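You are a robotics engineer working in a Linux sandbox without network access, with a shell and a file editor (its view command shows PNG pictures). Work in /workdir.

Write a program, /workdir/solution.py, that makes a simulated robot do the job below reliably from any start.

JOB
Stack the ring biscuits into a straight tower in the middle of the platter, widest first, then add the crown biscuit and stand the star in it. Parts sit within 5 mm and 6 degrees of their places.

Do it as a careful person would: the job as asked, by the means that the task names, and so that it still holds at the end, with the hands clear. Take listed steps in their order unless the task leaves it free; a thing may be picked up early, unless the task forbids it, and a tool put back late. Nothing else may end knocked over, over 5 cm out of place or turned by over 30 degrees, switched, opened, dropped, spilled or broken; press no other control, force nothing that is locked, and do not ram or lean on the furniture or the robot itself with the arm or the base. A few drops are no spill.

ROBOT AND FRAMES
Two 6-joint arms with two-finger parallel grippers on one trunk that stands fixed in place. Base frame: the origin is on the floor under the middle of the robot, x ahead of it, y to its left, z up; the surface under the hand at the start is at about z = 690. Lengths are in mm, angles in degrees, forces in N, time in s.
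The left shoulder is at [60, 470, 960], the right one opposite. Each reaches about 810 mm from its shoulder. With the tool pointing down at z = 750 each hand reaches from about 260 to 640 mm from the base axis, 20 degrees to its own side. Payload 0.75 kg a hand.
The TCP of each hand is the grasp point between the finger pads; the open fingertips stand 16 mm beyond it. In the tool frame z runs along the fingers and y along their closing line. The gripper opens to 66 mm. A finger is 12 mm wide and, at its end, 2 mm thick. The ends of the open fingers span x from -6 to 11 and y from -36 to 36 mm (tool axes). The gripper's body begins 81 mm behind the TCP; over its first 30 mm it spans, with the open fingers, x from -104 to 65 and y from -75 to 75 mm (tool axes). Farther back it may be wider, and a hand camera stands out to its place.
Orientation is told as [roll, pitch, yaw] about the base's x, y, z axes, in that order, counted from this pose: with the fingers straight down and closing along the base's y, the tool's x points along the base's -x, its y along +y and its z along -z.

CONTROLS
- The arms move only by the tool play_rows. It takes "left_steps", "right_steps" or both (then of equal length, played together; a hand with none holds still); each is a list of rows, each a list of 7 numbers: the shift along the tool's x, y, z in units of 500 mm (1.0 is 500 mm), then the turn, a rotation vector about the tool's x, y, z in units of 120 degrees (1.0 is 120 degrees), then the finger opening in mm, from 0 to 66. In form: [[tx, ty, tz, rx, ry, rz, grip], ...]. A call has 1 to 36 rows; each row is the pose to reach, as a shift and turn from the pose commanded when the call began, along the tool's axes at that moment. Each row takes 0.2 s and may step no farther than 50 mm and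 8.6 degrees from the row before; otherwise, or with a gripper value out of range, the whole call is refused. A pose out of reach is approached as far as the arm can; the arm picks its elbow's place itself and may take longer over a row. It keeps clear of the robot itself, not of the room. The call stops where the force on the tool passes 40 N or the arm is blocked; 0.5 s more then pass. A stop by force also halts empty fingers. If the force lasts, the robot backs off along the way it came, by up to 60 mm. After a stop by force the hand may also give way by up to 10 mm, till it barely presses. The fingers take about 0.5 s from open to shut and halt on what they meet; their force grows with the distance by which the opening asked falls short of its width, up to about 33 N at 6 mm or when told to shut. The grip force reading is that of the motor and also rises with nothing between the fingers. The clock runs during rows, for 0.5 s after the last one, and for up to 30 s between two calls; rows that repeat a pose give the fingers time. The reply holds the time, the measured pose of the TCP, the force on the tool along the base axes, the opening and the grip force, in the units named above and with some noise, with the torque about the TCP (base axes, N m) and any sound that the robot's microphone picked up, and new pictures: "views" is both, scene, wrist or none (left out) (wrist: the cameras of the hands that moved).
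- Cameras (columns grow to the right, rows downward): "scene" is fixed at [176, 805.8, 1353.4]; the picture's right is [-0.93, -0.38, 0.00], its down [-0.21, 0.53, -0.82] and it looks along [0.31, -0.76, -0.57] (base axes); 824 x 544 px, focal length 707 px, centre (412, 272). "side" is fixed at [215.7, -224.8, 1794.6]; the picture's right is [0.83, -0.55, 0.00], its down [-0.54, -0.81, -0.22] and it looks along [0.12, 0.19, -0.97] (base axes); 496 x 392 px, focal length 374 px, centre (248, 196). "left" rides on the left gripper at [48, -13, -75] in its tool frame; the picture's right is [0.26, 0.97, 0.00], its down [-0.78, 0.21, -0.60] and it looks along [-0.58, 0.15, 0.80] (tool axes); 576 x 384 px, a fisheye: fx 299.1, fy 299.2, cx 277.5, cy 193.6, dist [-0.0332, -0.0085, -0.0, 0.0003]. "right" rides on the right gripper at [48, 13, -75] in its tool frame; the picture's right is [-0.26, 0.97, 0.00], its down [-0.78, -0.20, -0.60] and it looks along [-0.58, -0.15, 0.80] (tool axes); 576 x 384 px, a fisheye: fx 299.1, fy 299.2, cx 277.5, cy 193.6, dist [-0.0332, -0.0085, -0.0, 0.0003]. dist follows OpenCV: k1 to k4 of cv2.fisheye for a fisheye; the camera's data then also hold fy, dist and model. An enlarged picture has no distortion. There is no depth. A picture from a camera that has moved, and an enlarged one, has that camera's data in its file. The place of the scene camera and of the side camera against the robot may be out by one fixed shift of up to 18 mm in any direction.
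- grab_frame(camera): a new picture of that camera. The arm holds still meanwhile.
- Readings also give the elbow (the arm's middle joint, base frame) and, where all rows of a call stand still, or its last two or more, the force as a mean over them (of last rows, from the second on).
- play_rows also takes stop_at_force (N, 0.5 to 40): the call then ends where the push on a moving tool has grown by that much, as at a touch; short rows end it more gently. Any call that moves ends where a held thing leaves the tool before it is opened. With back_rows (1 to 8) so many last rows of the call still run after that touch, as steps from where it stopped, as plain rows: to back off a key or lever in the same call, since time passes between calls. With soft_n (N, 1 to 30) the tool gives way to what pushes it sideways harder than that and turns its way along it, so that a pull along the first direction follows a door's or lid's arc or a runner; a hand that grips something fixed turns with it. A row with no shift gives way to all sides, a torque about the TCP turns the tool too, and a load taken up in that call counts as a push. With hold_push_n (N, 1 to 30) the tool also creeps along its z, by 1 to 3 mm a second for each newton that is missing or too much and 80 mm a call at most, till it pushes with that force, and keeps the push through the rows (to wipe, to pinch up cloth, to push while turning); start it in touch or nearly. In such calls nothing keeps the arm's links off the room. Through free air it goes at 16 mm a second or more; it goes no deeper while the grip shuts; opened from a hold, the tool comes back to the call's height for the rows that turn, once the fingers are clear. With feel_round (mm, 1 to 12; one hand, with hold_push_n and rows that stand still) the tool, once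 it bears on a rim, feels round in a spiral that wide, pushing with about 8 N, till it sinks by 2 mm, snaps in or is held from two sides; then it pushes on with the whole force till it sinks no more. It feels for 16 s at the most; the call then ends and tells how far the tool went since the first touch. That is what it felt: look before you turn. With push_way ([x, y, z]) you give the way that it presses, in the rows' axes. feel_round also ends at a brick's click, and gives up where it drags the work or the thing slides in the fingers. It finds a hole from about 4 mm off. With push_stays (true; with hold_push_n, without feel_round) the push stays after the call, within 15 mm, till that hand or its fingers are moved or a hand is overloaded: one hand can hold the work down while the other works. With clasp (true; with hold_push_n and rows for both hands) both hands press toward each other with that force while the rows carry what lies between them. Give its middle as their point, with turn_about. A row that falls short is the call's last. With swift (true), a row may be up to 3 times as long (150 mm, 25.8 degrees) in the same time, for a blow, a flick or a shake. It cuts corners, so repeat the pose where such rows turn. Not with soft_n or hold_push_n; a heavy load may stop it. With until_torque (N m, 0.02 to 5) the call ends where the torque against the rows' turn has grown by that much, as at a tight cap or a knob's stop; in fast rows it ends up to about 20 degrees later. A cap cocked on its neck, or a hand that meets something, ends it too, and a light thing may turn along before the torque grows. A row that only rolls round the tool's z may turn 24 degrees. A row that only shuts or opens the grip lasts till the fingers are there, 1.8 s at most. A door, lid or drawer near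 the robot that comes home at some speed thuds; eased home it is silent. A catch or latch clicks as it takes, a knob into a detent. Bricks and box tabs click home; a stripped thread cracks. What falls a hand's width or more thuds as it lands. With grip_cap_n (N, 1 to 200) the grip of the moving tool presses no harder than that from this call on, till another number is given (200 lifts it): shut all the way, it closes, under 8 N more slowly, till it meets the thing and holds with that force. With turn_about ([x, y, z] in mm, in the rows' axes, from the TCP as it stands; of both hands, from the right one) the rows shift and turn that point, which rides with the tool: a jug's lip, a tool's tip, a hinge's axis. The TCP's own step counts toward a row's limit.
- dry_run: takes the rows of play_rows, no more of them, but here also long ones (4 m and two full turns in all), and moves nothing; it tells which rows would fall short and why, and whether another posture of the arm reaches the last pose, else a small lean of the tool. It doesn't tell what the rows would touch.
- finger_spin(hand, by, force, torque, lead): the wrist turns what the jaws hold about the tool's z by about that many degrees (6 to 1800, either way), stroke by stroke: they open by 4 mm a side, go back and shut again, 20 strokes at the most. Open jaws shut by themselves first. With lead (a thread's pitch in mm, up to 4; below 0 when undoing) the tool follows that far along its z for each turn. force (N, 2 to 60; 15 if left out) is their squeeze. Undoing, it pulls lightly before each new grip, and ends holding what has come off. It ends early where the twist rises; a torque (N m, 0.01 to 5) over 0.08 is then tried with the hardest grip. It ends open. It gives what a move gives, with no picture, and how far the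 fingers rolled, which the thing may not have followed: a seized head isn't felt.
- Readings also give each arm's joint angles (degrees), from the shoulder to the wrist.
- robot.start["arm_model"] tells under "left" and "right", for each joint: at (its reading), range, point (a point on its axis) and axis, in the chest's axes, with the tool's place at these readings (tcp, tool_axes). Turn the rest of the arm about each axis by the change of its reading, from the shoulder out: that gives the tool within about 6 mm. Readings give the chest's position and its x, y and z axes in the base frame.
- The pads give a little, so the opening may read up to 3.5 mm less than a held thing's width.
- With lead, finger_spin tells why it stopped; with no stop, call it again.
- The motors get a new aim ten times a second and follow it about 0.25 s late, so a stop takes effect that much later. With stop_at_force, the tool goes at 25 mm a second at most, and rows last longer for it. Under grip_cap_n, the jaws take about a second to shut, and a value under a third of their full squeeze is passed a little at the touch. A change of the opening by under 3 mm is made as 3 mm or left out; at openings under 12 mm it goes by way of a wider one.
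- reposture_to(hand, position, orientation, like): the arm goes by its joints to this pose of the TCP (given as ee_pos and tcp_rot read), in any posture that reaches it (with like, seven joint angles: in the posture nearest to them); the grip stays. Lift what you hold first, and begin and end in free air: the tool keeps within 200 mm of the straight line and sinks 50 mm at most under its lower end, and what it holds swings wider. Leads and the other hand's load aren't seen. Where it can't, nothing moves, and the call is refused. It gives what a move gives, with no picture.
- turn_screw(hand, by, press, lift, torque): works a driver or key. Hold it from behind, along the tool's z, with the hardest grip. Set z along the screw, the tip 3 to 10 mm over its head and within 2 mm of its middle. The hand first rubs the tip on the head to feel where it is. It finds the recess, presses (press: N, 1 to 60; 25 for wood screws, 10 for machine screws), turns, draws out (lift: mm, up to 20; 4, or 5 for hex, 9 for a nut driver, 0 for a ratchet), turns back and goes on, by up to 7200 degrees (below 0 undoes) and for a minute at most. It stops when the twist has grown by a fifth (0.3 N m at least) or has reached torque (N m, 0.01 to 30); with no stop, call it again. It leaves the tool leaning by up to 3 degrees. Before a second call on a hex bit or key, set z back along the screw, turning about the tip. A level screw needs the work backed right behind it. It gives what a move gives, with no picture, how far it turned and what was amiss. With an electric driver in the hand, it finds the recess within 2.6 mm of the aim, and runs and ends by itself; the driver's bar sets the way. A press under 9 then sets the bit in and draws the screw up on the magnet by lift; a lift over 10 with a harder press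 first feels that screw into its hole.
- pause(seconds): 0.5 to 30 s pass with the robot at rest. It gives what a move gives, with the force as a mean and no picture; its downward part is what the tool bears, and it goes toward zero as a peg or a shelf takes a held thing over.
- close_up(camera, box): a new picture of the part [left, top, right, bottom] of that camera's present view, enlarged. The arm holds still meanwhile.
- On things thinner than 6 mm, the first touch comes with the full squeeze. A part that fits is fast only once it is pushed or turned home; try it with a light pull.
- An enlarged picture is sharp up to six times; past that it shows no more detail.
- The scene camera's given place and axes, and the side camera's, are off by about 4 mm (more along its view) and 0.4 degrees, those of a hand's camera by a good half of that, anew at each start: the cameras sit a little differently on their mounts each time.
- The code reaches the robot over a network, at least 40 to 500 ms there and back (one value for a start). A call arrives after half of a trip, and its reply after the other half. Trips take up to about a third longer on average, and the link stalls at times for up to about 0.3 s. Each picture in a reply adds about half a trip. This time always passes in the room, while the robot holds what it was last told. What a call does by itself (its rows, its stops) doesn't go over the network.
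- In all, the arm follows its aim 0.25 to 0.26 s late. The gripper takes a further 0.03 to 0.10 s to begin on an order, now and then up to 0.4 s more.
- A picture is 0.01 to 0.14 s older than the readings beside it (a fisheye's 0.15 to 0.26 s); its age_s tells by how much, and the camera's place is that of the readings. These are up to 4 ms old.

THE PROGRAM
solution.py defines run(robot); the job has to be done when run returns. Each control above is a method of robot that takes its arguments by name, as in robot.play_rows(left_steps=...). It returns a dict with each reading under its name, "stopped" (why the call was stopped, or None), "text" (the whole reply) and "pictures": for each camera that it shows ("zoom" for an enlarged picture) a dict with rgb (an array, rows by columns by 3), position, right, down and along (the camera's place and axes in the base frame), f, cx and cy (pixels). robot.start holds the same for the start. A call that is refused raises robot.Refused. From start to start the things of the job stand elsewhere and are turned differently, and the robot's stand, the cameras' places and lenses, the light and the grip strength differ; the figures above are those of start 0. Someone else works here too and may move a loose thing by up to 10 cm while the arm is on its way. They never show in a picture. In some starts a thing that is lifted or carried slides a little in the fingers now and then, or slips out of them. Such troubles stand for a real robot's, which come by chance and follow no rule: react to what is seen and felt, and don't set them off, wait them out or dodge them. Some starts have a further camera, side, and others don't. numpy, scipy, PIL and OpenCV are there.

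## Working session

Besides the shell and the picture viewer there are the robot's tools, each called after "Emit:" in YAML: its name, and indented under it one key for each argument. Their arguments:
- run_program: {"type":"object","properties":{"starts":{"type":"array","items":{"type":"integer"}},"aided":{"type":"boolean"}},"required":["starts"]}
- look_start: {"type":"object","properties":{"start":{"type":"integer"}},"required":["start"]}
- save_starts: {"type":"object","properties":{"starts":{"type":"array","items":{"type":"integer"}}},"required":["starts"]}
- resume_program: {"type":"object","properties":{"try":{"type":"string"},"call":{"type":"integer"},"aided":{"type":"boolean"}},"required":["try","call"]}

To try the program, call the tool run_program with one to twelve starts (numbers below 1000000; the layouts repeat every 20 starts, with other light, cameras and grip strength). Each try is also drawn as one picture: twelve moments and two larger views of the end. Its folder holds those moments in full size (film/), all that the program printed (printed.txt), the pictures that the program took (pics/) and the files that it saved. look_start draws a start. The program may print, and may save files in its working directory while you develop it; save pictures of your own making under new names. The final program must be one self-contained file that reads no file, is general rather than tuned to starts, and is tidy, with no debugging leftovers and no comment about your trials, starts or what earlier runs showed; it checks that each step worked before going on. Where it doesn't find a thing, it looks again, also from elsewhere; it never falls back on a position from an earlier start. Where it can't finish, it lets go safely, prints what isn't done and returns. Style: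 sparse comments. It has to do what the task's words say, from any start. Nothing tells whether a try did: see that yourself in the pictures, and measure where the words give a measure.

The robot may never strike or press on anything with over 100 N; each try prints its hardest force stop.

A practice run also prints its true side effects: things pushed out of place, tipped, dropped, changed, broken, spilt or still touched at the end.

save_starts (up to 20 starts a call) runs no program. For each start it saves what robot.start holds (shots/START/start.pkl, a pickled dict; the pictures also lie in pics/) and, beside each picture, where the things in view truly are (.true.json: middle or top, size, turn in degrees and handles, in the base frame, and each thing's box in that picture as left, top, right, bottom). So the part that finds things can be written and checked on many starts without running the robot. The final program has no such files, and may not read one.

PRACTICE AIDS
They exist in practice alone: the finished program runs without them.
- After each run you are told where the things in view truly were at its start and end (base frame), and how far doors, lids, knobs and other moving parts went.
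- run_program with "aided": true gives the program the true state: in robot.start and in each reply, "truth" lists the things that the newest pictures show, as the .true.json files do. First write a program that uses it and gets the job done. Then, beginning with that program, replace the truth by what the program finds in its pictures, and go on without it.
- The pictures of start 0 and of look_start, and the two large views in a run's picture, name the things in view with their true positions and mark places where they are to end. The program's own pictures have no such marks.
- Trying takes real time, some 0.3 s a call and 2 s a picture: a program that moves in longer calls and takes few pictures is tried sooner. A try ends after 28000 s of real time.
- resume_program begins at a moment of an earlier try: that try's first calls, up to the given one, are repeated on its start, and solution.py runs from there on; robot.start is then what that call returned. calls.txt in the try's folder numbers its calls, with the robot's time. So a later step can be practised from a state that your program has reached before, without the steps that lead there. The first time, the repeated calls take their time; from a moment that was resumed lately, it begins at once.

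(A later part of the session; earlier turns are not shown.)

```bash
cd /workdir; wc -l dev/main.py; sed -n 1,420p dev/main.py
```

```text
1264 dev/main.py
"""Stack the ring biscuits on the platter, add the crown and stand the star in it.

Outlines seen by the hand cameras feed one Kalman filter that holds the poses of the parts and
the errors of both arms. Grasps and moves are planned in that corrected frame (mm, radians).
"""
from contextlib import suppress

import cv2
import numpy as np
from scipy.ndimage import map_coordinates
from scipy.optimize import least_squares
from scipy.spatial import cKDTree
from scipy.spatial.transform import Rotation

DEG = np.pi / 180
BOARD = 702.0
STAND_EDGE, STAND_TOP = 186.0, 850.0
REACH = 592.0
NEAR = 400.0
OPEN = 66.0
SQUEEZE = 12.0
DOUGH, PALE, RED = range(3)

FINGER_OUTLINE = np.array([[8.35, 11.9, -4], [4.95, 1.5, 16], [4.95, 0.12, 16],
                           [-4.95, 0.12, 16], [-11.55, 1.7, -4]])
FINGER = np.array([[5, 0, 16], [-5, 0, 16], [5, 2, 16], [-5, 2, 16], [7, 7, 6], [-8, 7, 6], [7, 0, 6],
                   [-8, 0, 6], [10, 12, -10], [-14, 12, -10], [22, 18, -35], [-22, 18, -35]], float)
BODY = np.array([[x, y, z] for xs, ys, zs in (
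    ((-18, 18), (-75, -38, 0, 38, 75), (-81, -105)), ((35, 63), (-26, 0, 26), (-66, -100)),
    ((-115, -70), (-25, 25), (-98, -150)), ((-30, 45), (-35, 35), (-130, -170, -220)))
    for x in xs for y in ys for z in zs], float)


class Trouble(Exception):
    """A step did not work; the job looks again and retries."""


class Stuck(Exception):
    """The job cannot go on."""


def turn(vector):
    return Rotation.from_rotvec(vector).as_matrix()


def euler(order, *angles):
    angles = np.stack(np.broadcast_arrays(*angles), -1)
    flat = Rotation.from_euler(order, angles.reshape(-1, len(order))).as_matrix()
    return flat.reshape(angles.shape[:-1] + (3, 3))


def frame(rotation=np.eye(3), place=(0, 0, 0)):
    place = np.asarray(place, float)
    pose = np.zeros(np.broadcast_shapes(rotation.shape[:-2], place.shape[:-1]) + (4, 4))
    pose[..., :3, :3], pose[..., :3, 3], pose[..., 3, 3] = rotation, place, 1
    return pose


def spin(angle):
    return frame(euler('Z', angle))


def nudge(six):
    return frame(turn(six[..., 3:]), six[..., :3])


def raised(pose, height):
    pose = pose.copy()
    pose[..., 2, 3] += height
    return pose


def apply(pose, points):
    return points @ np.swapaxes(pose[..., :3, :3], -1, -2) + pose[..., None, :3, 3]


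def difference(a, b):
    """Shift and rotation vector, in base axes, that lead from pose a to pose b."""
    rotation = b[..., :3, :3] @ np.swapaxes(a[..., :3, :3], -1, -2)
    return np.concatenate([b[..., :3, 3] - a[..., :3, 3], Rotation.from_matrix(rotation).as_rotvec()], -1)


def tool_axes(yaw, lean):
    """Fingers down and closing sideways, their tips leaning towards the yaw direction."""
    return euler('ZY', yaw, np.pi - np.asarray(lean))


def circle(radius, height, count=36):
    angle = np.arange(count) * 2 * np.pi / count
    return np.c_[radius * np.cos(angle), radius * np.sin(angle), np.full(count, height)]


def fingers(shape, opening):
    one = shape + [0, opening / 2, 0]
    return np.vstack([one, one * [1, -1, 1]])


def rounded_box(a, b, radius):
    a, b = a + radius, b + radius
    return np.hypot(np.maximum(a, 0), np.maximum(b, 0)) + np.minimum(np.maximum(a, b), 0) - radius


inv = np.linalg.inv
norm = np.linalg.norm


def warmth(colour):
    return (colour[..., 0] - colour[..., 2]) / (colour[..., 0] + colour[..., 2] + 20)


def redness(colour):
    return (colour[..., 0] - colour[..., 1]) / (colour[..., 0] + colour[..., 1] + 20)


def camera_pose(picture):
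    axes = np.c_[picture['right'], picture['down'], picture['along']]
    return frame(Rotation.from_matrix(axes).as_matrix(), picture['position'])


class View:
    """One picture: its colour classes and the outline points between them, as rays."""

    def __init__(self, picture):
        self.focal = np.array([picture['f'], picture.get('fy', picture['f'])])
        self.centre = np.array([picture['cx'], picture['cy']])
        self.dist = picture.get('dist')
        self.image = image = cv2.GaussianBlur(picture['rgb'].astype(np.float32), (0, 0), 0.7)
        red, green, blue = np.moveaxis(image, 2, 0)
        warm, light = warmth(image), image.mean(2)
        self.blue = (warm < -0.13) & (blue > 50)
        self.level = np.median(light[self.blue]) if self.blue.sum() > 2000 else 125.0
        self.dough = (warm > 0.2) & (green - blue > 0.25 * (red - blue))
        self.red = (redness(image) > 0.31) & ~self.dough
        self.pale = (np.abs(warm) < 0.11) & (light > 1.15 * self.level)
        self.dark = (image.max(2) < 0.62 * self.level) & (np.abs(warm) < 0.15)

        found = []
        spot, normal, inner, outer = self.trace(self.dough, warmth)
        bright = (np.abs(warmth(outer)) < 0.14) & (outer.mean(1) > 0.8 * self.level)
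        keep = (warmth(inner) > 0.28) & ((warmth(outer) < -0.12) | bright)
        found += [(spot[keep], normal[keep], DOUGH), (spot[keep & bright], -normal[keep & bright], PALE)]
        spot, normal, inner, outer = self.trace(self.blue, warmth)
        keep = (warmth(inner) < -0.16) & (np.abs(warmth(outer)) < 0.1) & (outer.mean(1) > 0.8 * self.level)
        found.append((spot[keep], -normal[keep], PALE))
        spot, normal, inner, outer = self.trace(self.red, redness)
        gloss = (redness(outer) > 0.08) & (outer[:, 1] - outer[:, 2] < 0.3 * (outer[:, 0] - outer[:, 2]))
        keep = (redness(inner) > 0.36) & (outer.max(1) > 0.65 * self.level) & ~gloss
        found.append((spot[keep], normal[keep], RED))

        self.spot, normal = np.vstack([f[0] for f in found]), np.vstack([f[1] for f in found])
        self.kind = np.concatenate([np.full(len(f[0]), f[2]) for f in found])
        self.ray = self.rays(self.spot)
        across = self.rays(self.spot + normal) - self.ray
        self.pixel = norm(across, axis=1)
        self.outward = across / self.pixel[:, None]
        self.breadth = np.minimum(self.run(self.spot, normal), self.run(self.spot, -normal)) * self.pixel

    def colours(self, spot, normal, steps):
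        line = np.vstack([spot[:, None] + normal[:, None] * steps[:, None], np.zeros((1, len(steps), 2))])
        return cv2.remap(self.image, line[:32000].astype(np.float32), None, cv2.INTER_LINEAR,
                         borderMode=cv2.BORDER_REPLICATE)[:-1]

    def run(self, spot, way):
        """How many pixels one colour lasts beside each point; lines of icing are told by this."""
        steps = np.arange(3.0, 40)
        warm = warmth(self.colours(spot, way, steps))
        changed = np.abs(warm - warm[:, :1]) > 0.17
        return np.where(changed.any(1), steps[changed.argmax(1)], 1e3)

    def trace(self, mask, tone):
        """Sub-pixel points on the border of a mask, their normals and the colours on both sides."""
        mask = mask.astype(np.uint8)
        lines = [c[:, 0] for c in cv2.findContours(mask, cv2.RETR_LIST, cv2.CHAIN_APPROX_NONE)[0] if len(c) > 20]
        spot = np.vstack(lines + [np.zeros((1, 2), int)])[::2]
        spot = spot[(spot > 5).all(1) & (spot < np.array(mask.shape[::-1]) - 6).all(1)][:7000]
        soft = cv2.GaussianBlur(mask.astype(np.float32), (0, 0), 1.6)
        normal = -np.dstack([cv2.Sobel(soft, -1, 1, 0), cv2.Sobel(soft, -1, 0, 1)])[spot[:, 1], spot[:, 0]]
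        normal /= norm(normal, axis=1)[:, None] + 1e-9
        steps = np.arange(-3, 4.6, 0.5)
        colour = self.colours(spot, normal, steps)
        inner, outer = colour[:, :3].mean(1), colour[:, -3:].mean(1)
        side = (tone(colour) - tone((inner + outer) / 2)[:, None]) * np.sign(tone(inner) - tone(outer))[:, None]
        first = np.maximum(np.argmax(side < 0, 1), 1)
        before, after = side[np.arange(len(spot)), [first - 1, first]]
        clean = (before >= 0) & (after < 0) & (np.diff(side < 0).sum(1) == 1) & normal.any(1)
        spot = spot + normal * (steps[first - 1] + 0.5 * before / (before - after + 1e-9))[:, None]
        return spot[clean], normal[clean], inner[clean], outer[clean]

    def bend(self, angle):
        if self.dist is None:
            return np.tan(angle)
        return angle * (1 + np.polyval([*self.dist[::-1], 0], angle ** 2))

    def rays(self, spots):
        flat = (spots - self.centre) / self.focal
        radius = norm(flat, axis=1) + 1e-9
        angle = np.arctan(radius)
        if self.dist is not None:
            for _ in range(10):
                angle += radius - self.bend(angle)
        return np.c_[flat * (np.sin(angle) / radius)[:, None], np.cos(angle)]

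    def project(self, camera, points):
        local = apply(inv(camera), points)
        radius = norm(local[:, :2], axis=1) + 1e-9
        angle = np.minimum(np.arctan2(radius, local[:, 2]), 1.4)
        return self.centre + self.focal * local[:, :2] * (self.bend(angle) / radius)[:, None]

    def sample(self, mask, camera, points):
        column, row = np.round(self.project(camera, points)).astype(int).T
        inside = (column >= 0) & (row >= 0) & (column < mask.shape[1]) & (row < mask.shape[0])
        return mask[row * inside, column * inside] & inside


class Plan:
    """A view seen from straight above, on a level plane, in cells of 2 mm."""
    CELL = 2.0
    GRID = np.stack(np.meshgrid(np.arange(100, 850, CELL), np.arange(-700, 700, CELL), indexing='ij'), -1)

    def __init__(self, view, camera, height):
        self.points = np.c_[self.GRID.reshape(-1, 2), np.full(self.GRID.size // 2, height)]
        steep = norm(self.points[:, :2] - camera[:2, 3], axis=1) < 2.2 * (camera[2, 3] - height)
        self.spots = view.project(camera, self.points).astype(np.float32)
        self.spots[~steep] = -1

    def layer(self, mask):
        spots = self.spots.reshape(self.GRID.shape)
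        return cv2.remap(mask.astype(np.float32), spots, None, cv2.INTER_LINEAR)

    def band(self, layer, inner, outer):
        """Mean of a layer over a circular band round each cell."""
        axis = np.arange(-int(outer / self.CELL), int(outer / self.CELL) + 1) * self.CELL
        radius = np.hypot(*np.meshgrid(axis, axis))
        kernel = ((radius >= inner) & (radius <= outer)).astype(np.float32)
        return cv2.filter2D(layer, -1, kernel / kernel.sum(), borderType=cv2.BORDER_CONSTANT)

    def peaks(self, score, count, least):
        score, found = score.copy(), []
        for _ in range(count):
            cell = np.unravel_index(score.argmax(), score.shape)
            if score[cell] > least:
                found.append((float(score[cell]), self.GRID[cell]))
            cv2.circle(score, (int(cell[1]), int(cell[0])), 8, -9, -1)
        return found

    def platter_score(self, view):
        return self.band(self.layer(view.pale), 70, 80) * self.band(self.layer(view.blue), 96, 110)


class Part:
    """A round part: a ring with a rounded wall or, with no hole, a disc."""
    STEP = 3.0
    SPINS = np.arange(-180, 180, 10) * DEG

    def __init__(self, name, kinds, hole, radius, height, top_round=1, foot_round=1):
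        self.name, self.kinds, self.hole, self.radius, self.half = name, kinds, hole, radius, height / 2
        self.top_round, self.foot_round = top_round, foot_round
        self.size = np.hypot(radius, self.half)
        self.probes = circle(radius - 7.5, self.half - 4)
        self.hull = np.vstack([circle(radius, z, 16) for z in (-self.half, self.half)])
        self.slot = self.axes = self.hand = None
        self.known = self.stacked = False
        self.tries = 0

    def distance(self, points):
        out, z = np.hypot(points[..., 0], points[..., 1]), points[..., 2]
        wall = np.maximum(out - self.radius, self.hole - out) if self.hole else out - self.radius
        upper = z > min(0, self.half - self.top_round)
        return rounded_box(wall, np.where(upper, z, -z) - self.half, np.where(upper, self.top_round, self.foot_round))

    def graze(self, origin, rays):
        """For each ray: its least distance from the surface, how far out that is, and the normal there."""
        depth = -rays @ origin
        for steps in (np.arange(-self.size, self.size, self.STEP), np.linspace(-0.8, 0.8, 9) * self.STEP):
            trial = np.maximum(depth[:, None] + steps, 20)
            gaps = self.distance(origin + trial[..., None] * rays[:, None])
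            depth = trial[np.arange(len(rays)), gaps.argmin(1)]
        near = (origin + depth[:, None] * rays)[:, None]
        normal = self.distance(near + 0.4 * np.eye(3)) - self.distance(near - 0.4 * np.eye(3))
        normal -= rays * (normal * rays).sum(1)[:, None]
        return gaps.min(1), depth, normal / (norm(normal, axis=1)[:, None] + 1e-9)

    def grasps(self):
        """Tool poses in the part's frame, each with the opening to come in with and a cost."""
        found = []
        for lean in np.arange(-25, 36, 5) * DEG:
            axes, slope = tool_axes(0, lean), abs(np.sin(lean))
            ahead, level = 4.5 * np.sin(lean), 2.5 + 5 * slope - self.half
            if 2 * self.radius < OPEN - 10:
                holds = [(0, min(OPEN, 2 * self.radius + 14))]
            else:
                inner = np.sqrt(self.hole ** 2 - (6.5 + 5 * slope) ** 2)
                play = min(7, 0.28 * self.hole)
                holds = [(s * (inner + self.radius) / 2, self.radius - inner + 2 * play) for s in (1, -1)]
            for aside, opening in holds:
                pose = frame(axes, np.array([ahead, aside, level]) - 16 * axes[:, 2])
                found.append((pose, opening, ((lean / DEG - 8) / 20) ** 2))
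        return found


class Star(Part):
    """The star on its collar and stem; x runs across its face and z up from its middle."""
    STEP = 1.2
    SPINS = np.array([0, np.pi])
    SEAT, STEM = 16.0, 28.0

    def __init__(self):
        super().__init__('star', (RED, PALE), 0, 19, 38)
        self.size = self.SEAT + self.STEM + 2
        self.probes = circle(7, 0, 12)[:, [0, 2, 1]]
        self.hull = np.vstack([circle(19, 0, 8)[:, [0, 2, 1]], circle(8, -self.SEAT, 8),
                               [0, 0, -self.SEAT - self.STEM]])

    def distance(self, points):
        x, y, z = np.moveaxis(points, -1, 0)
        angle = np.abs((np.arctan2(x, z) + 36 * DEG) % (72 * DEG) - 36 * DEG)
        u, v = np.hypot(x, z) * np.sin(angle), np.hypot(x, z) * np.cos(angle) - 18.5
        du, dv = 8.6 * np.sin(36 * DEG), 8.6 * np.cos(36 * DEG) - 18.5
        along = np.clip((u * du + v * dv) / (du * du + dv * dv), 0, 1)
        outline = np.hypot(u - along * du, v - along * dv) * np.sign(v * du - u * dv)
        out = np.hypot(x, y)
        return np.minimum.reduce([rounded_box(outline, np.abs(y) - 3.25, 0),
                                  rounded_box(out - 7.8, np.abs(z + self.SEAT - 2.5) - 2.5, 1),
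                                  rounded_box(out - 3, np.abs(z + self.SEAT + self.STEM / 2 - 2) - self.STEM / 2 - 2, 2.9)])

    def grasps(self):
        found = []
        for lean in np.arange(0, 61, 10) * DEG:
            axes = tool_axes(0, lean)
            found.append((frame(axes, -10 * axes[:, 2]), 30, ((lean / DEG - 25) / 15) ** 2))
        return found


class Arm:
    """Kinematics of one arm, and moves that allow for the sag and the friction of its joints."""
    SPREAD = np.r_[np.full(6, 2.5 * DEG), np.full(3, 0.3 * DEG), 7, 7, 7, 0.3 * DEG, 0.3 * DEG, 1e-4,
                   np.full(3, 3.5), np.full(3, 0.3 * DEG), np.full(3, 0.5), np.full(3, 0.15 * DEG)]
    OFFSET, FLEX, BASE, MOUNT, JITTER = slice(0, 6), slice(6, 9), slice(9, 15), slice(15, 21), slice(21, 27)
    JOINTS = [0, 1, 3, 4, 5, 6]
    MARGIN = np.array([6, 1.5, 6, 6, 6, 6]) * DEG
    SAG = 0.63 * DEG
    FRICTION = np.array([[0.28, 0.1, 0.42, 0.1, 0.06, 0.25], [0, 0.335, 0, 0, 0.35, 0]])
    SLACK = np.array([0.05, 0.05, 0.08, 0.1, 0.1, 0.15]) * DEG

    def __init__(self, robot, name):
        self.robot, self.name = robot, name
        self.side = 1 if name == 'left' else -1
        self.sign = np.array([-self.side, 1, 1, -self.side, 1, -self.side])
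        model = robot.start['arm_model'][name]
        shoulder, elbow, wrist = np.array(model['point'])[[1, 3, 5]]
        self.shoulder = shoulder + robot.start['chest position']
        self.links = norm([elbow - shoulder, wrist - elbow, model['tcp'] - wrist], axis=1)
        self.crank = np.arccos((elbow - shoulder)[2] / self.links[0]) * np.sign((elbow - shoulder)[0])
        self.crank -= model['at'][1] * DEG
        self.limits = np.array(model['range'])[self.JOINTS].T * DEG
        self.errors = self.slot = None
        self.grip, self.load = OPEN, None
        self.read(robot.start)
        self.command = self.resting()
        self.seen_at, self.lens = self.q, View(robot.start['pictures'][name])
        self.mount = inv(self.reading) @ camera_pose(robot.start['pictures'][name])
        self.eye = self.mount.copy()

    def read(self, reply):
        axes = Rotation.from_euler('xyz', reply[self.name + '_tcp_rot'], degrees=True).as_matrix()
        self.reading = frame(axes @ tool_axes(0, 0), reply[self.name + '_ee_pos'])
        self.opening = reply[self.name + '_opening']
        q = np.array(reply[self.name + '_joint angles'])[self.JOINTS] * DEG * self.sign
        weight = np.r_[np.full(3, 1 / 0.12), np.full(3, 1 / (0.05 * DEG))]
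        pose = self.forward(q)
        slope = difference(pose, self.forward(q + 1e-5 * np.eye(6))).T / 1e-5 * weight[:, None]
        miss = difference(pose, self.reading) * weight
        self.q = q + np.linalg.solve(slope.T @ slope + np.eye(6) / (0.04 * DEG) ** 2, slope.T @ miss)

    def points(self, q):
        """Elbow, wrist and tool axes."""
        q = np.moveaxis(q, -1, 0)
        elbow = self.shoulder + self.links[0] * euler('ZY', q[0], q[1] + self.crank)[..., 2]
        forearm = euler('ZY', q[0], q[1] + q[2])
        return elbow, elbow + self.links[1] * forearm[..., 2], forearm @ euler('ZYZ', *q[3:])

    def forward(self, q):
        _, wrist, axes = self.points(q)
        return frame(axes, wrist + self.links[2] * axes[..., 2])

    def backward(self, pose):
        upper, lower, hand = self.links
        x, y, z = np.moveaxis(pose[..., :3, 3] - hand * pose[..., :3, 2] - self.shoulder, -1, 0)
        bend = np.arccos(np.clip((x * x + y * y + z * z - upper ** 2 - lower ** 2) / (2 * upper * lower), -1, 0.975))
        rise = np.arctan2(np.hypot(x, y), z) - np.arctan2(lower * np.sin(bend), upper + lower * np.cos(bend))
        yaw = np.arctan2(y, x)
        w = np.swapaxes(euler('ZY', yaw, rise + bend), -1, -2) @ pose[..., :3, :3]
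        return np.stack([yaw, rise - self.crank, bend + self.crank, np.arctan2(w[..., 1, 2], w[..., 0, 2]),
                         np.arccos(np.clip(w[..., 2, 2], -1, 1)), np.arctan2(w[..., 2, 1], -w[..., 2, 0])], -1)

    def weight(self, q):
        """Gravity load on each joint, in rough units."""
        elbow, wrist, axes = self.points(q)
        ahead = np.stack([np.cos(q[..., 0]), np.sin(q[..., 0]), 0 * q[..., 0]], -1)
        upper, lower, hand = [(v * ahead).sum(-1) / 300 for v in
                              (elbow - self.shoulder, wrist - elbow, self.links[2] * axes[..., 2])]
        twist = np.cross(wrist - elbow, axes[..., 2])[..., 2] / -400
        return np.stack([0 * hand, 1.4 * upper + lower + 0.2 * hand, lower + 0.2 * hand, twist, hand, 0 * hand], -1)

    def bias(self, q, errors):
        flex = np.zeros(errors.shape[:-1] + (6,))
        flex[..., [1, 2, 4]] = errors[..., self.FLEX]
        return errors[..., self.OFFSET] + flex * self.weight(q)

    def ends(self, errors):
        base = frame(place=self.shoulder) @ nudge(errors[..., self.BASE]) @ frame(place=-self.shoulder)
        return base, self.mount @ nudge(errors[..., self.MOUNT]) @ nudge(errors[..., self.JITTER])

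    def camera(self, q=None, errors=None):
        q, errors = self.q if q is None else q, self.errors if errors is None else errors
        base, mount = self.ends(errors)
        return base @ self.forward(q + self.bias(q, errors)) @ mount

    def tool(self, q=None):
        """The true pose of the fingers."""
```

```bash
cd /workdir; sed -n 420,850p dev/main.py
```

```text
        """The true pose of the fingers."""
        return self.camera(q) @ inv(self.eye)

    def solve(self, pose):
        base, mount = self.ends(self.errors)
        q = self.backward(inv(base) @ pose @ self.eye @ inv(mount))
        return q - self.bias(q - self.errors[self.OFFSET], self.errors)

    def strain(self, q):
        """Cost of postures; infinite beyond reach and near the joints' limits."""
        span = norm(self.points(q + self.errors[self.OFFSET])[1] - self.shoulder, axis=-1)
        within = ((q > self.limits[0] + self.MARGIN) & (q < self.limits[1] - self.MARGIN)).all(-1)
        cost = (np.maximum(span - 550, 0) / 30) ** 2 + (q[..., 5] / 2) ** 2 + (q[..., 3] / 1.5) ** 2
        cost += (np.maximum(q[..., 1] / DEG - 62, 0) / 5) ** 2 + (np.maximum(30 - q[..., 4] / DEG, 0) / 15) ** 2
        return np.where(within & (span < REACH) & (q[..., 4] > 15 * DEG), cost, np.inf)

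    def anchor(self):
        """Give an absolute command, so that later relative rows start from a known pose."""
        pose = self.resting()
        angles = Rotation.from_matrix(pose[:3, :3] @ tool_axes(0, 0)).as_euler('xyz', degrees=True)
        with suppress(self.robot.Refused):
            reply = self.robot.reposture_to(hand=self.name, position=pose[:3, 3].tolist(), orientation=angles.tolist())
            self.read(reply)
            self.command = self.resting() if reply['stopped'] else pose

    def resting(self):
        """The command under which the arm would sag to where it is."""
        return self.forward(self.q - self.SAG * self.weight(self.q))

    def send(self, poses, **options):
        even, last = [], self.command
        for pose in poses:
            step = difference(last, pose)
            count = int(max(norm(step[:3]) / 48, norm(step[3:]) / (8.2 * DEG))) + 1
            even += [frame(turn(step[3:] * s) @ last[:3, :3], last[:3, 3] + step[:3] * s)
                     for s in np.arange(1, count + 1) / count]
            last = pose
        for first in range(0, len(even), 36):
            batch = np.array(even[first:first + 36])
            steps = difference(np.eye(4), inv(self.command) @ batch) / np.repeat([500, 120 * DEG], 3)
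            rows = np.c_[steps, np.full(len(steps), self.grip)].tolist()
            reply = self.robot.play_rows(**{self.name + '_steps': rows}, **options)
            self.command = batch[-1]
            self.read(reply)
            if reply['stopped']:
                self.command = self.resting()
                raise Trouble(f"the {self.name} arm stopped: {reply['stopped']}")

    def follow(self, path):
        """Play joint angles, each led by the friction that it has to overcome."""
        weight = self.weight(path)
        band = (self.FRICTION[0] + self.FRICTION[1] * np.abs(weight)) * DEG
        last, way, aims = self.q, np.zeros(6), []
        for q, load, width in zip(path, weight, band):
            moves = np.abs(q - last) > self.SLACK
            way, last = np.where(moves, np.sign(q - last), way), np.where(moves, q, last)
            aims.append(q - self.SAG * load + way * width)
        self.send(self.forward(np.array(aims + aims[-1:])))

    def glide(self, pose, pace=8.0):
        """A straight move of the true tool."""
        start = self.tool()
        step = difference(start, pose)
        count = int(1.3 * max(norm(step[:3]) / pace, norm(step[3:]) / (0.25 * pace * DEG))) + 2
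        share = np.sin(np.arange(1, count + 1) / count * 1.2)[:, None] / np.sin(1.2)
        self.follow(self.solve(frame(turn(share * step[3:]) @ start[:3, :3], start[:3, 3] + share * step[:3])))

    def miss(self, pose):
        return norm((self.tool() - pose)[:3, 3])

    def settle(self, pose, within):
        """Small corrections scatter; so try a few and take the first good one."""
        for attempt in range(6):
            if self.miss(pose) < within + 0.2 * attempt:
                break
            self.follow(self.solve(frame(self.tool()[:3, :3], pose[:3, 3]))[None])
        return self.miss(pose)

        self.grip = opening
        self.send([self.command] * 3, grip_cap_n=SQUEEZE)


class World:
    """Kalman filter over the errors of the arms and the poses of the parts."""

    def __init__(self, arms):
        self.arms = arms
        self.platter = Part('platter', (PALE,), 0, 84.7, 12, 2.5, 2.5)
        self.holder = Part('holder', (DOUGH,), 0, 16, 32)
        self.biscuits = [Part(f'ring {n + 1}', (DOUGH,), 52.05 - 4 * n, 66.95 - 4 * n, 13, 4.2, 4.2) for n in range(11)]
        self.biscuits.append(Part('crown', (DOUGH,), 0, 23.2, 18, 11.5, 4))
        self.star = Star()
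        self.parts = parts = [self.platter, *self.biscuits, self.star, self.holder]
        size = len(Arm.SPREAD)
        self.x = np.zeros(size * len(arms) + 6 * len(parts))
        self.cover = np.diag(np.r_[np.tile(Arm.SPREAD, len(arms)), np.ones(6 * len(parts))] ** 2)
        for n, arm in enumerate(arms):
            arm.slot = np.arange(n * size, (n + 1) * size)
            arm.errors = self.x[n * size:(n + 1) * size]
        for n, part in enumerate(parts):
            part.slot, part.axes = size * len(arms) + 6 * n + np.arange(6), np.eye(3)

    def known(self):
        return [part for part in self.parts if part.known]

    def grip(self, part):
        """The filter's own pose of a part: in the tool's frame while it is held."""
        return nudge(self.x[part.slot]) @ frame(part.axes)

    def pose(self, part):
        return part.hand.tool() @ self.grip(part) if part.hand else self.grip(part)

    def reset(self, slot, value, spread):
        self.x[slot] = value
        self.cover[slot] = self.cover[:, slot] = 0
        self.cover[slot, slot] = np.square(spread)

    def put(self, part, pose, across, height=0.2, tilt=0.3, yaw=0.3):
        part.axes, part.known = pose[:3, :3].copy(), True
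        self.reset(part.slot, np.r_[pose[:3, 3], 0, 0, 0], [across, across, height, tilt * DEG, tilt * DEG, yaw * DEG])

    def loosen(self, part, across, height=0, tilt=0):
        """Allow that a part has shifted; a held one turns about the fingertips."""
        spread = np.diag([across, across, height] + [tilt * DEG] * 3)
        if part.hand:
            spread[:3, 3:] = np.cross(spread[3:, 3:], self.x[part.slot[:3]] - [0, 0, 12]).T
        self.cover[np.ix_(part.slot, part.slot)] += spread @ spread.T

    def age(self):
        """What the arm model leaves unexplained fades as an arm moves on."""
        for arm in self.arms:
            slot = arm.slot[Arm.JITTER]
            kept = 0.97 * np.exp(-np.abs(arm.q - arm.seen_at).max() / (25 * DEG))
            self.x[slot] *= kept
            self.cover[slot] *= kept
            self.cover[:, slot] *= kept
            self.cover[slot, slot] += (1 - kept ** 2) * Arm.SPREAD[Arm.JITTER] ** 2
            self.cover[arm.slot[:6], arm.slot[:6]] += (1 - kept) * (0.01 * DEG) ** 2
            arm.seen_at = arm.q

    def pin(self, slot):
        """Take the present values as exact; this fixes the free origin of the frame."""
        gain = self.cover[:, slot] @ inv(self.cover[np.ix_(slot, slot)] * 1.0001)
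        self.cover -= gain @ self.cover[slot]

    def match(self, view, camera, parts, usable, margin):
        """Give each outline point to the part whose surface its ray passes most closely."""
        rays = view.ray @ camera[:3, :3].T
        owner, gap = np.full(len(rays), -1), np.full(len(rays), 1e3)
        depth, normal = np.full(len(rays), 100.0), np.zeros_like(rays)
        for n, part in enumerate(parts):
            pose = self.pose(part)
            offset = pose[:3, 3] - camera[:3, 3]
            ahead = rays @ offset
            near = np.flatnonzero(usable & np.isin(view.kind, part.kinds) & (ahead > -part.size)
                                  & (offset @ offset - ahead ** 2 < (part.size + margin) ** 2))
            if len(near):
                g, d, u = part.graze(-offset @ pose[:3, :3], rays[near] @ pose[:3, :3])
                better = (g < gap[near]) & (view.breadth[near] * d > 2.5)
                near = near[better]
                owner[near], gap[near], depth[near], normal[near] = n, g[better], d[better], u[better] @ pose[:3, :3].T
        agrees = (normal * (view.outward @ camera[:3, :3].T)).sum(1) > 0.4
        return owner, gap, depth, normal, agrees

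    def motion(self, arm, offset=np.eye(4)):
        """How a frame that rides with an arm's camera moves with the filter's state."""
        slope = np.zeros((6, len(self.x)))
        shifted = arm.camera(errors=arm.errors + 1e-5 * np.eye(len(arm.errors)))
        slope[:, arm.slot] = difference(arm.camera() @ offset, shifted @ offset).T / 1e-5
        return slope

    def part_motion(self, part):
        arm = part.hand
        slope = self.motion(arm, inv(arm.eye) @ self.grip(part)) if arm else np.zeros((6, len(self.x)))
        slope[:, part.slot] = np.kron(np.eye(2), arm.tool()[:3, :3] if arm else np.eye(3))
        return slope

    def fit(self, view, arm, parts, usable=True):
        """Iterated, robust filter update from one view."""
        prior, cover, size = self.x.copy(), self.cover, len(self.x)
        margin = 50.0
        for stage in range(14):
            camera = arm.camera()
            if stage % 4 == 0:
                own_motion = self.motion(arm)
                motions = [np.vstack([own_motion, -self.part_motion(part)]) for part in parts]
            owner, gap, depth, normal, agrees = self.match(view, camera, parts, usable, margin)
            lever = depth[:, None] * (view.ray @ camera[:3, :3].T)
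            information, pull, widest = np.zeros((size, size)), np.zeros(size), 0
            for n, (part, motion) in enumerate(zip(parts, motions)):
                own = (owner == n) & agrees
                if not own.any():
                    continue
                u, reach = normal[own], lever[own] + camera[:3, 3] - self.pose(part)[:3, 3]
                slope = np.c_[u, np.cross(lever[own], u), u, np.cross(reach, u)]
                doubt = ((slope @ (motion @ cover @ motion.T)) * slope).sum(1)
                doubt = np.minimum(2 * doubt, 30 ** 2) * 0.45 ** stage
                pixel = view.pixel[own] * depth[own]
                scale = 0.9 ** 2 + pixel ** 2 + doubt
                weight = np.minimum(pixel, 1) / 6 / (0.35 ** 2 + (0.5 * pixel) ** 2 + doubt / 20)
                weight /= (1 + gap[own] ** 2 / scale) ** 2
                information += motion.T @ (slope.T @ (slope * weight[:, None])) @ motion
                pull -= motion.T @ (slope.T @ (weight * gap[own]))
                widest = max(widest, scale.max())
            margin = 4 + 3 * np.sqrt(widest)
            after = np.linalg.solve(np.eye(size) + cover @ information, cover)
            step = prior + after @ (pull + information @ (self.x - prior)) - self.x
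            self.x += step
            if widest < 9 and stage > 4 and np.abs(step).max() < 0.03:
                break
        self.cover = (after + after.T) / 2

    def supports(self, view, arm, parts, usable=True):
        """For each part: the outline length that agrees with it, its share of what lies near, how far round it goes."""
        camera, found = arm.camera(), {}
        owner, gap, depth, _, agrees = self.match(view, camera, parts, usable, 7)
        pixel = view.pixel * depth
        for n, part in enumerate(parts):
            near = (owner == n) & (gap < 6)
            good = near & agrees & (np.abs(gap) < 1.0 + pixel)
            local = apply(inv(self.pose(part)) @ camera, view.ray[good] * depth[good, None])
            sectors = np.unique(np.floor(np.arctan2(local[:, 1], local[:, 0]) / (20 * DEG)))
            found[part] = 2 * pixel[good].sum(), (pixel[good].sum() + 1e-3) / (pixel[near].sum() + 1e-3), len(sectors) / 18
        return found

    def support(self, view, arm, part, usable=True):
        return self.supports(view, arm, [part] + [p for p in self.known() if p is not part], usable)[part]

    def denied(self, view, arm, part):
        """Whether the picture shows bare ground where the part is taken to be."""
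        camera, pose = arm.camera(), self.pose(part)
        if part is self.holder or norm(pose[:3, 3] - camera[:3, 3]) > NEAR:
            return False
        there = (view.dough, view.pale, view.red)[part.kinds[0]]
        bare = view.blue if part is self.platter else view.blue | view.pale
        probes = apply(pose, part.probes)
        hits, misses = view.sample(there, camera, probes).sum(), view.sample(bare, camera, probes).sum()
        return misses >= 6 and misses > (0.6 if part.stacked else 0.3) * hits

    def test(self, view, arm, part, guess, spread, usable):
        """Fit a guess without keeping it; gives the pose that it led to and its support."""
        saved = self.x.copy(), self.cover.copy(), part.axes, part.known
        self.put(part, guess, *spread)
        self.fit(view, arm, [part], usable)
        pose, support = self.pose(part), self.support(view, arm, part, usable)
        if self.denied(view, arm, part):
            support = 0, 0, 0
        self.x[:], self.cover, part.axes, part.known = saved
        return pose, *support

    def search_platter(self, view, arm):
        plan = Plan(view, arm.camera(), BOARD + 10)
        for _, place in plan.peaks(plan.platter_score(view), 1, 0.15):
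            pose, _, share, around = self.test(view, arm, self.platter, frame(place=[*place, BOARD + 6]), (6,), True)
            if share > 0.7 and around > 0.45:
                shift = np.r_[(pose - self.pose(self.platter))[:2, 3], 0]
                for part in [self.platter] + [p for p in self.parts if p.stacked]:
                    yield part, frame(place=shift) @ self.pose(part), (3, 0.2, 0.2)

    def search_biscuits(self, view, arm, missing):
        """Look among the outline points that nothing known explains: for flat ones, then for tilted ones."""
        camera = arm.camera()
        free = self.match(view, camera, self.known(), True, 4)[1] > 2.5
        plan = Plan(view, camera, BOARD + 7)
        dough, bare = plan.layer(view.dough), plan.layer(view.blue | view.pale)
        for part in self.biscuits:
            if part.known and not part.hand and not part.stacked:
                dough[part.distance(apply(inv(self.pose(part)), plan.points)).reshape(dough.shape) < 3] = 0
        guesses = []
        for part in missing:
            score = plan.band(dough - bare, part.hole + 1, part.radius - 1)
            score += 0.5 * plan.band(bare - dough, part.radius + 3, part.radius + 9)
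            score += 0.5 * (plan.band(bare - dough, part.hole - 9, part.hole - 3) if part.hole else score / 2)
            guesses += [(value, place, part) for value, place in plan.peaks(score, 2, 0.6)
                        if norm([*place, BOARD] - camera[:3, 3]) < NEAR]
        for spread in ((4, 0.2, 0.3), (8, 6, 15)):
            for _, place, part in sorted(guesses, key=lambda guess: -guess[0]):
                if part.known:
                    continue
                guess = frame(place=[*place, BOARD + part.half])
                pose, _, share, around = self.test(view, arm, part, guess, spread, free)
                lowest = apply(pose, part.hull)[:, 2].min()
                fits = around > 0.6 if spread[2] < 1 else around > 0.75 and BOARD - 17 < lowest < BOARD + 2
                if fits and share > 0.75:
                    yield part, pose, spread
                    free &= self.match(view, camera, [part], True, 4)[1] > 2.5

    def search_star(self, view, arm):
        camera, tests = arm.camera(), []
        plan = Plan(view, camera, BOARD + 48)
        for _, place in plan.peaks(plan.band(plan.layer(view.red), 0, 14), 1, 0.2):
            if norm(place - camera[:2, 3]) < 220:
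                tests += [self.test(view, arm, self.star, frame(euler('Z', yaw * DEG), [*place, BOARD + 48]),
                                    (6, 0.3, 0.5, 25), True) for yaw in (0, 45, 90, 135)]
        if tests:
            pose, length, share, _ = max(tests, key=lambda test: test[1])
            if length > 60 and share > 0.7:
                yield self.star, pose, (3, 0.3, 0.5, 10)
                yield self.holder, frame(place=[*pose[:2, 3], BOARD + 16]), (1,)

    def search(self, view, arm):
        if not self.platter.known:
            yield from self.search_platter(view, arm)
        missing = [part for part in self.biscuits if not part.known]
        if missing:
            yield from self.search_biscuits(view, arm, missing)
        if not self.star.known:
            yield from self.search_star(view, arm)

    def observe(self, view, arm, only=None):
        """Update from a hand camera's view; unless only some parts count, drop what has gone and look for it."""
        self.age()
        x, cover = self.x.copy(), self.cover.copy()
        self.fit(view, arm, [p for p in self.known() if only is None or p in only])
        if only:
            return
        gone = [p for p, (length, share, _) in self.supports(view, arm, self.known()).items() if not p.hand and (
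            self.denied(view, arm, p) or p.hole and not p.stacked and share < 0.6 and length > 4 * p.radius * share)]
        for part in gone:
            if not (part.stacked and not self.platter.known):
                part.known = part.stacked = False
        found = []
        for part, pose, spread in self.search(view, arm):
            self.put(part, pose, *spread)
            found.append((part, pose, spread))
        if gone or found:
            self.x[:], self.cover = x, cover
            for part, pose, spread in found:
                self.put(part, pose, *spread)
            self.fit(view, arm, self.known())


class Job:
    def __init__(self, robot):
        self.robot = robot
        self.arms = [Arm(robot, 'left'), Arm(robot, 'right')]
        self.world = World(self.arms)
        self.platter, self.star, self.holder = self.world.platter, self.world.star, self.world.holder
        self.crown = self.world.biscuits[-1]
        self.order = [*self.world.biscuits, self.star]
        self.blue = np.zeros(Plan.GRID.shape[:2], np.float32)
        self.board = self.facing = None
        self.parked = set()

    # Keeping clear

    def floor(self, points, margin):
        """Height of whatever stands under the points, or within a margin of them."""
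        x, y = points[..., 0], points[..., 1]
        height = np.where(x < STAND_EDGE, STAND_TOP, BOARD)
        if self.board is not None:
            leaflet = np.minimum(BOARD + 2 * (x + margin - self.board[1, 0] - 16), 960)
            beside = np.abs(y - self.board[:, 1].mean()) < 260 + margin
            height = np.where(beside, np.maximum(height, leaflet), height)
        for part in self.world.known():
            if not part.hand:
                pose = self.world.pose(part)
                over = np.hypot(x - pose[0, 3], y - pose[1, 3]) < part.radius + margin
                height = np.where(over, np.maximum(height, apply(pose, part.hull)[:, 2].max()), height)
        return height

    def cost(self, arm, poses, opening, part=None, play=1.2):
        """Cost of standing at these tool poses; infinite where the arm cannot or would touch something."""
        q = arm.solve(poses)
        cost = arm.strain(q)
        fine = np.isfinite(cost)
        if not fine.any():
            return cost
        poses, q = poses[fine], q[fine]
        body = apply(poses, BODY)
        room = (body[..., 2] - self.floor(body, 18)).min(-1)
        edge = np.minimum(body[..., 0], apply(arm.forward(q), BODY)[..., 0])
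        edge = np.where(body[..., 2] < STAND_TOP + 70, edge, 1e3).min(-1) - STAND_EDGE
        tips = apply(poses, fingers(FINGER, opening))
        free = np.minimum(tips[..., 2] - BOARD + 2, tips[..., 0] - STAND_EDGE).min(-1)
        tips = np.concatenate([tips, tips + [0, 0, 12], tips + [0, 0, 30]], -2)
        for other in self.world.known():
            pose = self.world.pose(other)
            near = norm(poses[:, :3, 3] - pose[:3, 3], axis=1).min() < other.size + 90
            if near and other is not part and not other.hand:
                free = np.minimum(free, other.distance(apply(inv(pose), tips)).min(-1))
        tight = np.maximum(1 - room / 35, 0) * 2 + np.maximum(1 - edge / 20, 0) * 2 + np.maximum(1 - free / 4, 0) * 3
        cost[fine] += np.where((room > 12) & (edge > 4) & (free > play), tight, np.inf)
        return cost

    def travel(self, arm, pose):
        """Move through the joints to a pose, rising wherever something is in the way."""
        self.parked.discard(arm)
        goal = arm.solve(pose)
        path = arm.tool(np.linspace(arm.q, goal, 50))
        shape = np.vstack([BODY, fingers(FINGER, max(arm.grip, arm.opening))])
        if arm.load:
            shape = np.vstack([shape, apply(self.world.grip(arm.load), arm.load.hull)])
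        points = apply(path, shape)
        lift = np.maximum(self.floor(points, 16) + 18 - points[..., 2], 0).max(1)
        run = np.r_[0, np.cumsum(norm(np.diff(points[..., :2], axis=0), axis=-1).max(1))]
        lift = (lift - 1.5 * np.maximum(np.abs(run[:, None] - run) - 8, 0)).max(1)
        route = np.vstack([arm.q, arm.solve(raised(path, lift)), goal])
        steps = difference(arm.tool(route[:-1]), arm.tool(route[1:]))
        pace = 20 if arm.load else 30
        rows = np.maximum(norm(steps[:, :3], axis=1) / pace, norm(steps[:, 3:], axis=1) / (0.2 * pace * DEG))
        rows = np.r_[0, np.cumsum(rows + 1e-6)]
        count = int(rows[-1]) + 4
        speed = np.minimum(np.minimum(np.arange(1, count + 1), np.arange(count, 0, -1) * 0.6) / 2, 1)
        at = np.cumsum(speed) / speed.sum() * rows[-1]
        arm.follow(np.stack([np.interp(at, rows, joint) for joint in route.T], -1))
        if arm.miss(pose) > 15:
            raise Trouble(f'the {arm.name} arm fell short')

    def park(self, arm):
        if arm not in self.parked:
            self.travel(arm, frame(tool_axes(0, 0), [350, arm.side * 450, 980]))
            self.parked.add(arm)

    def use(self, arm):
        self.park(self.arms[arm is self.arms[0]])

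    # Looking

    def grab(self, arm):
        return View(self.robot.grab_frame(camera=arm.name)['pictures'][arm.name])

    def look(self, arm, only=None):
        view = self.grab(arm)
        self.world.observe(view, arm, only)
        return view

    def peer(self, arm, parts):
        """Look at an enlarged picture of the star and of what lies under it."""
        camera, point = arm.camera(), self.world.pose(self.star)[:3] @ [0, 0, -22, 1]
```

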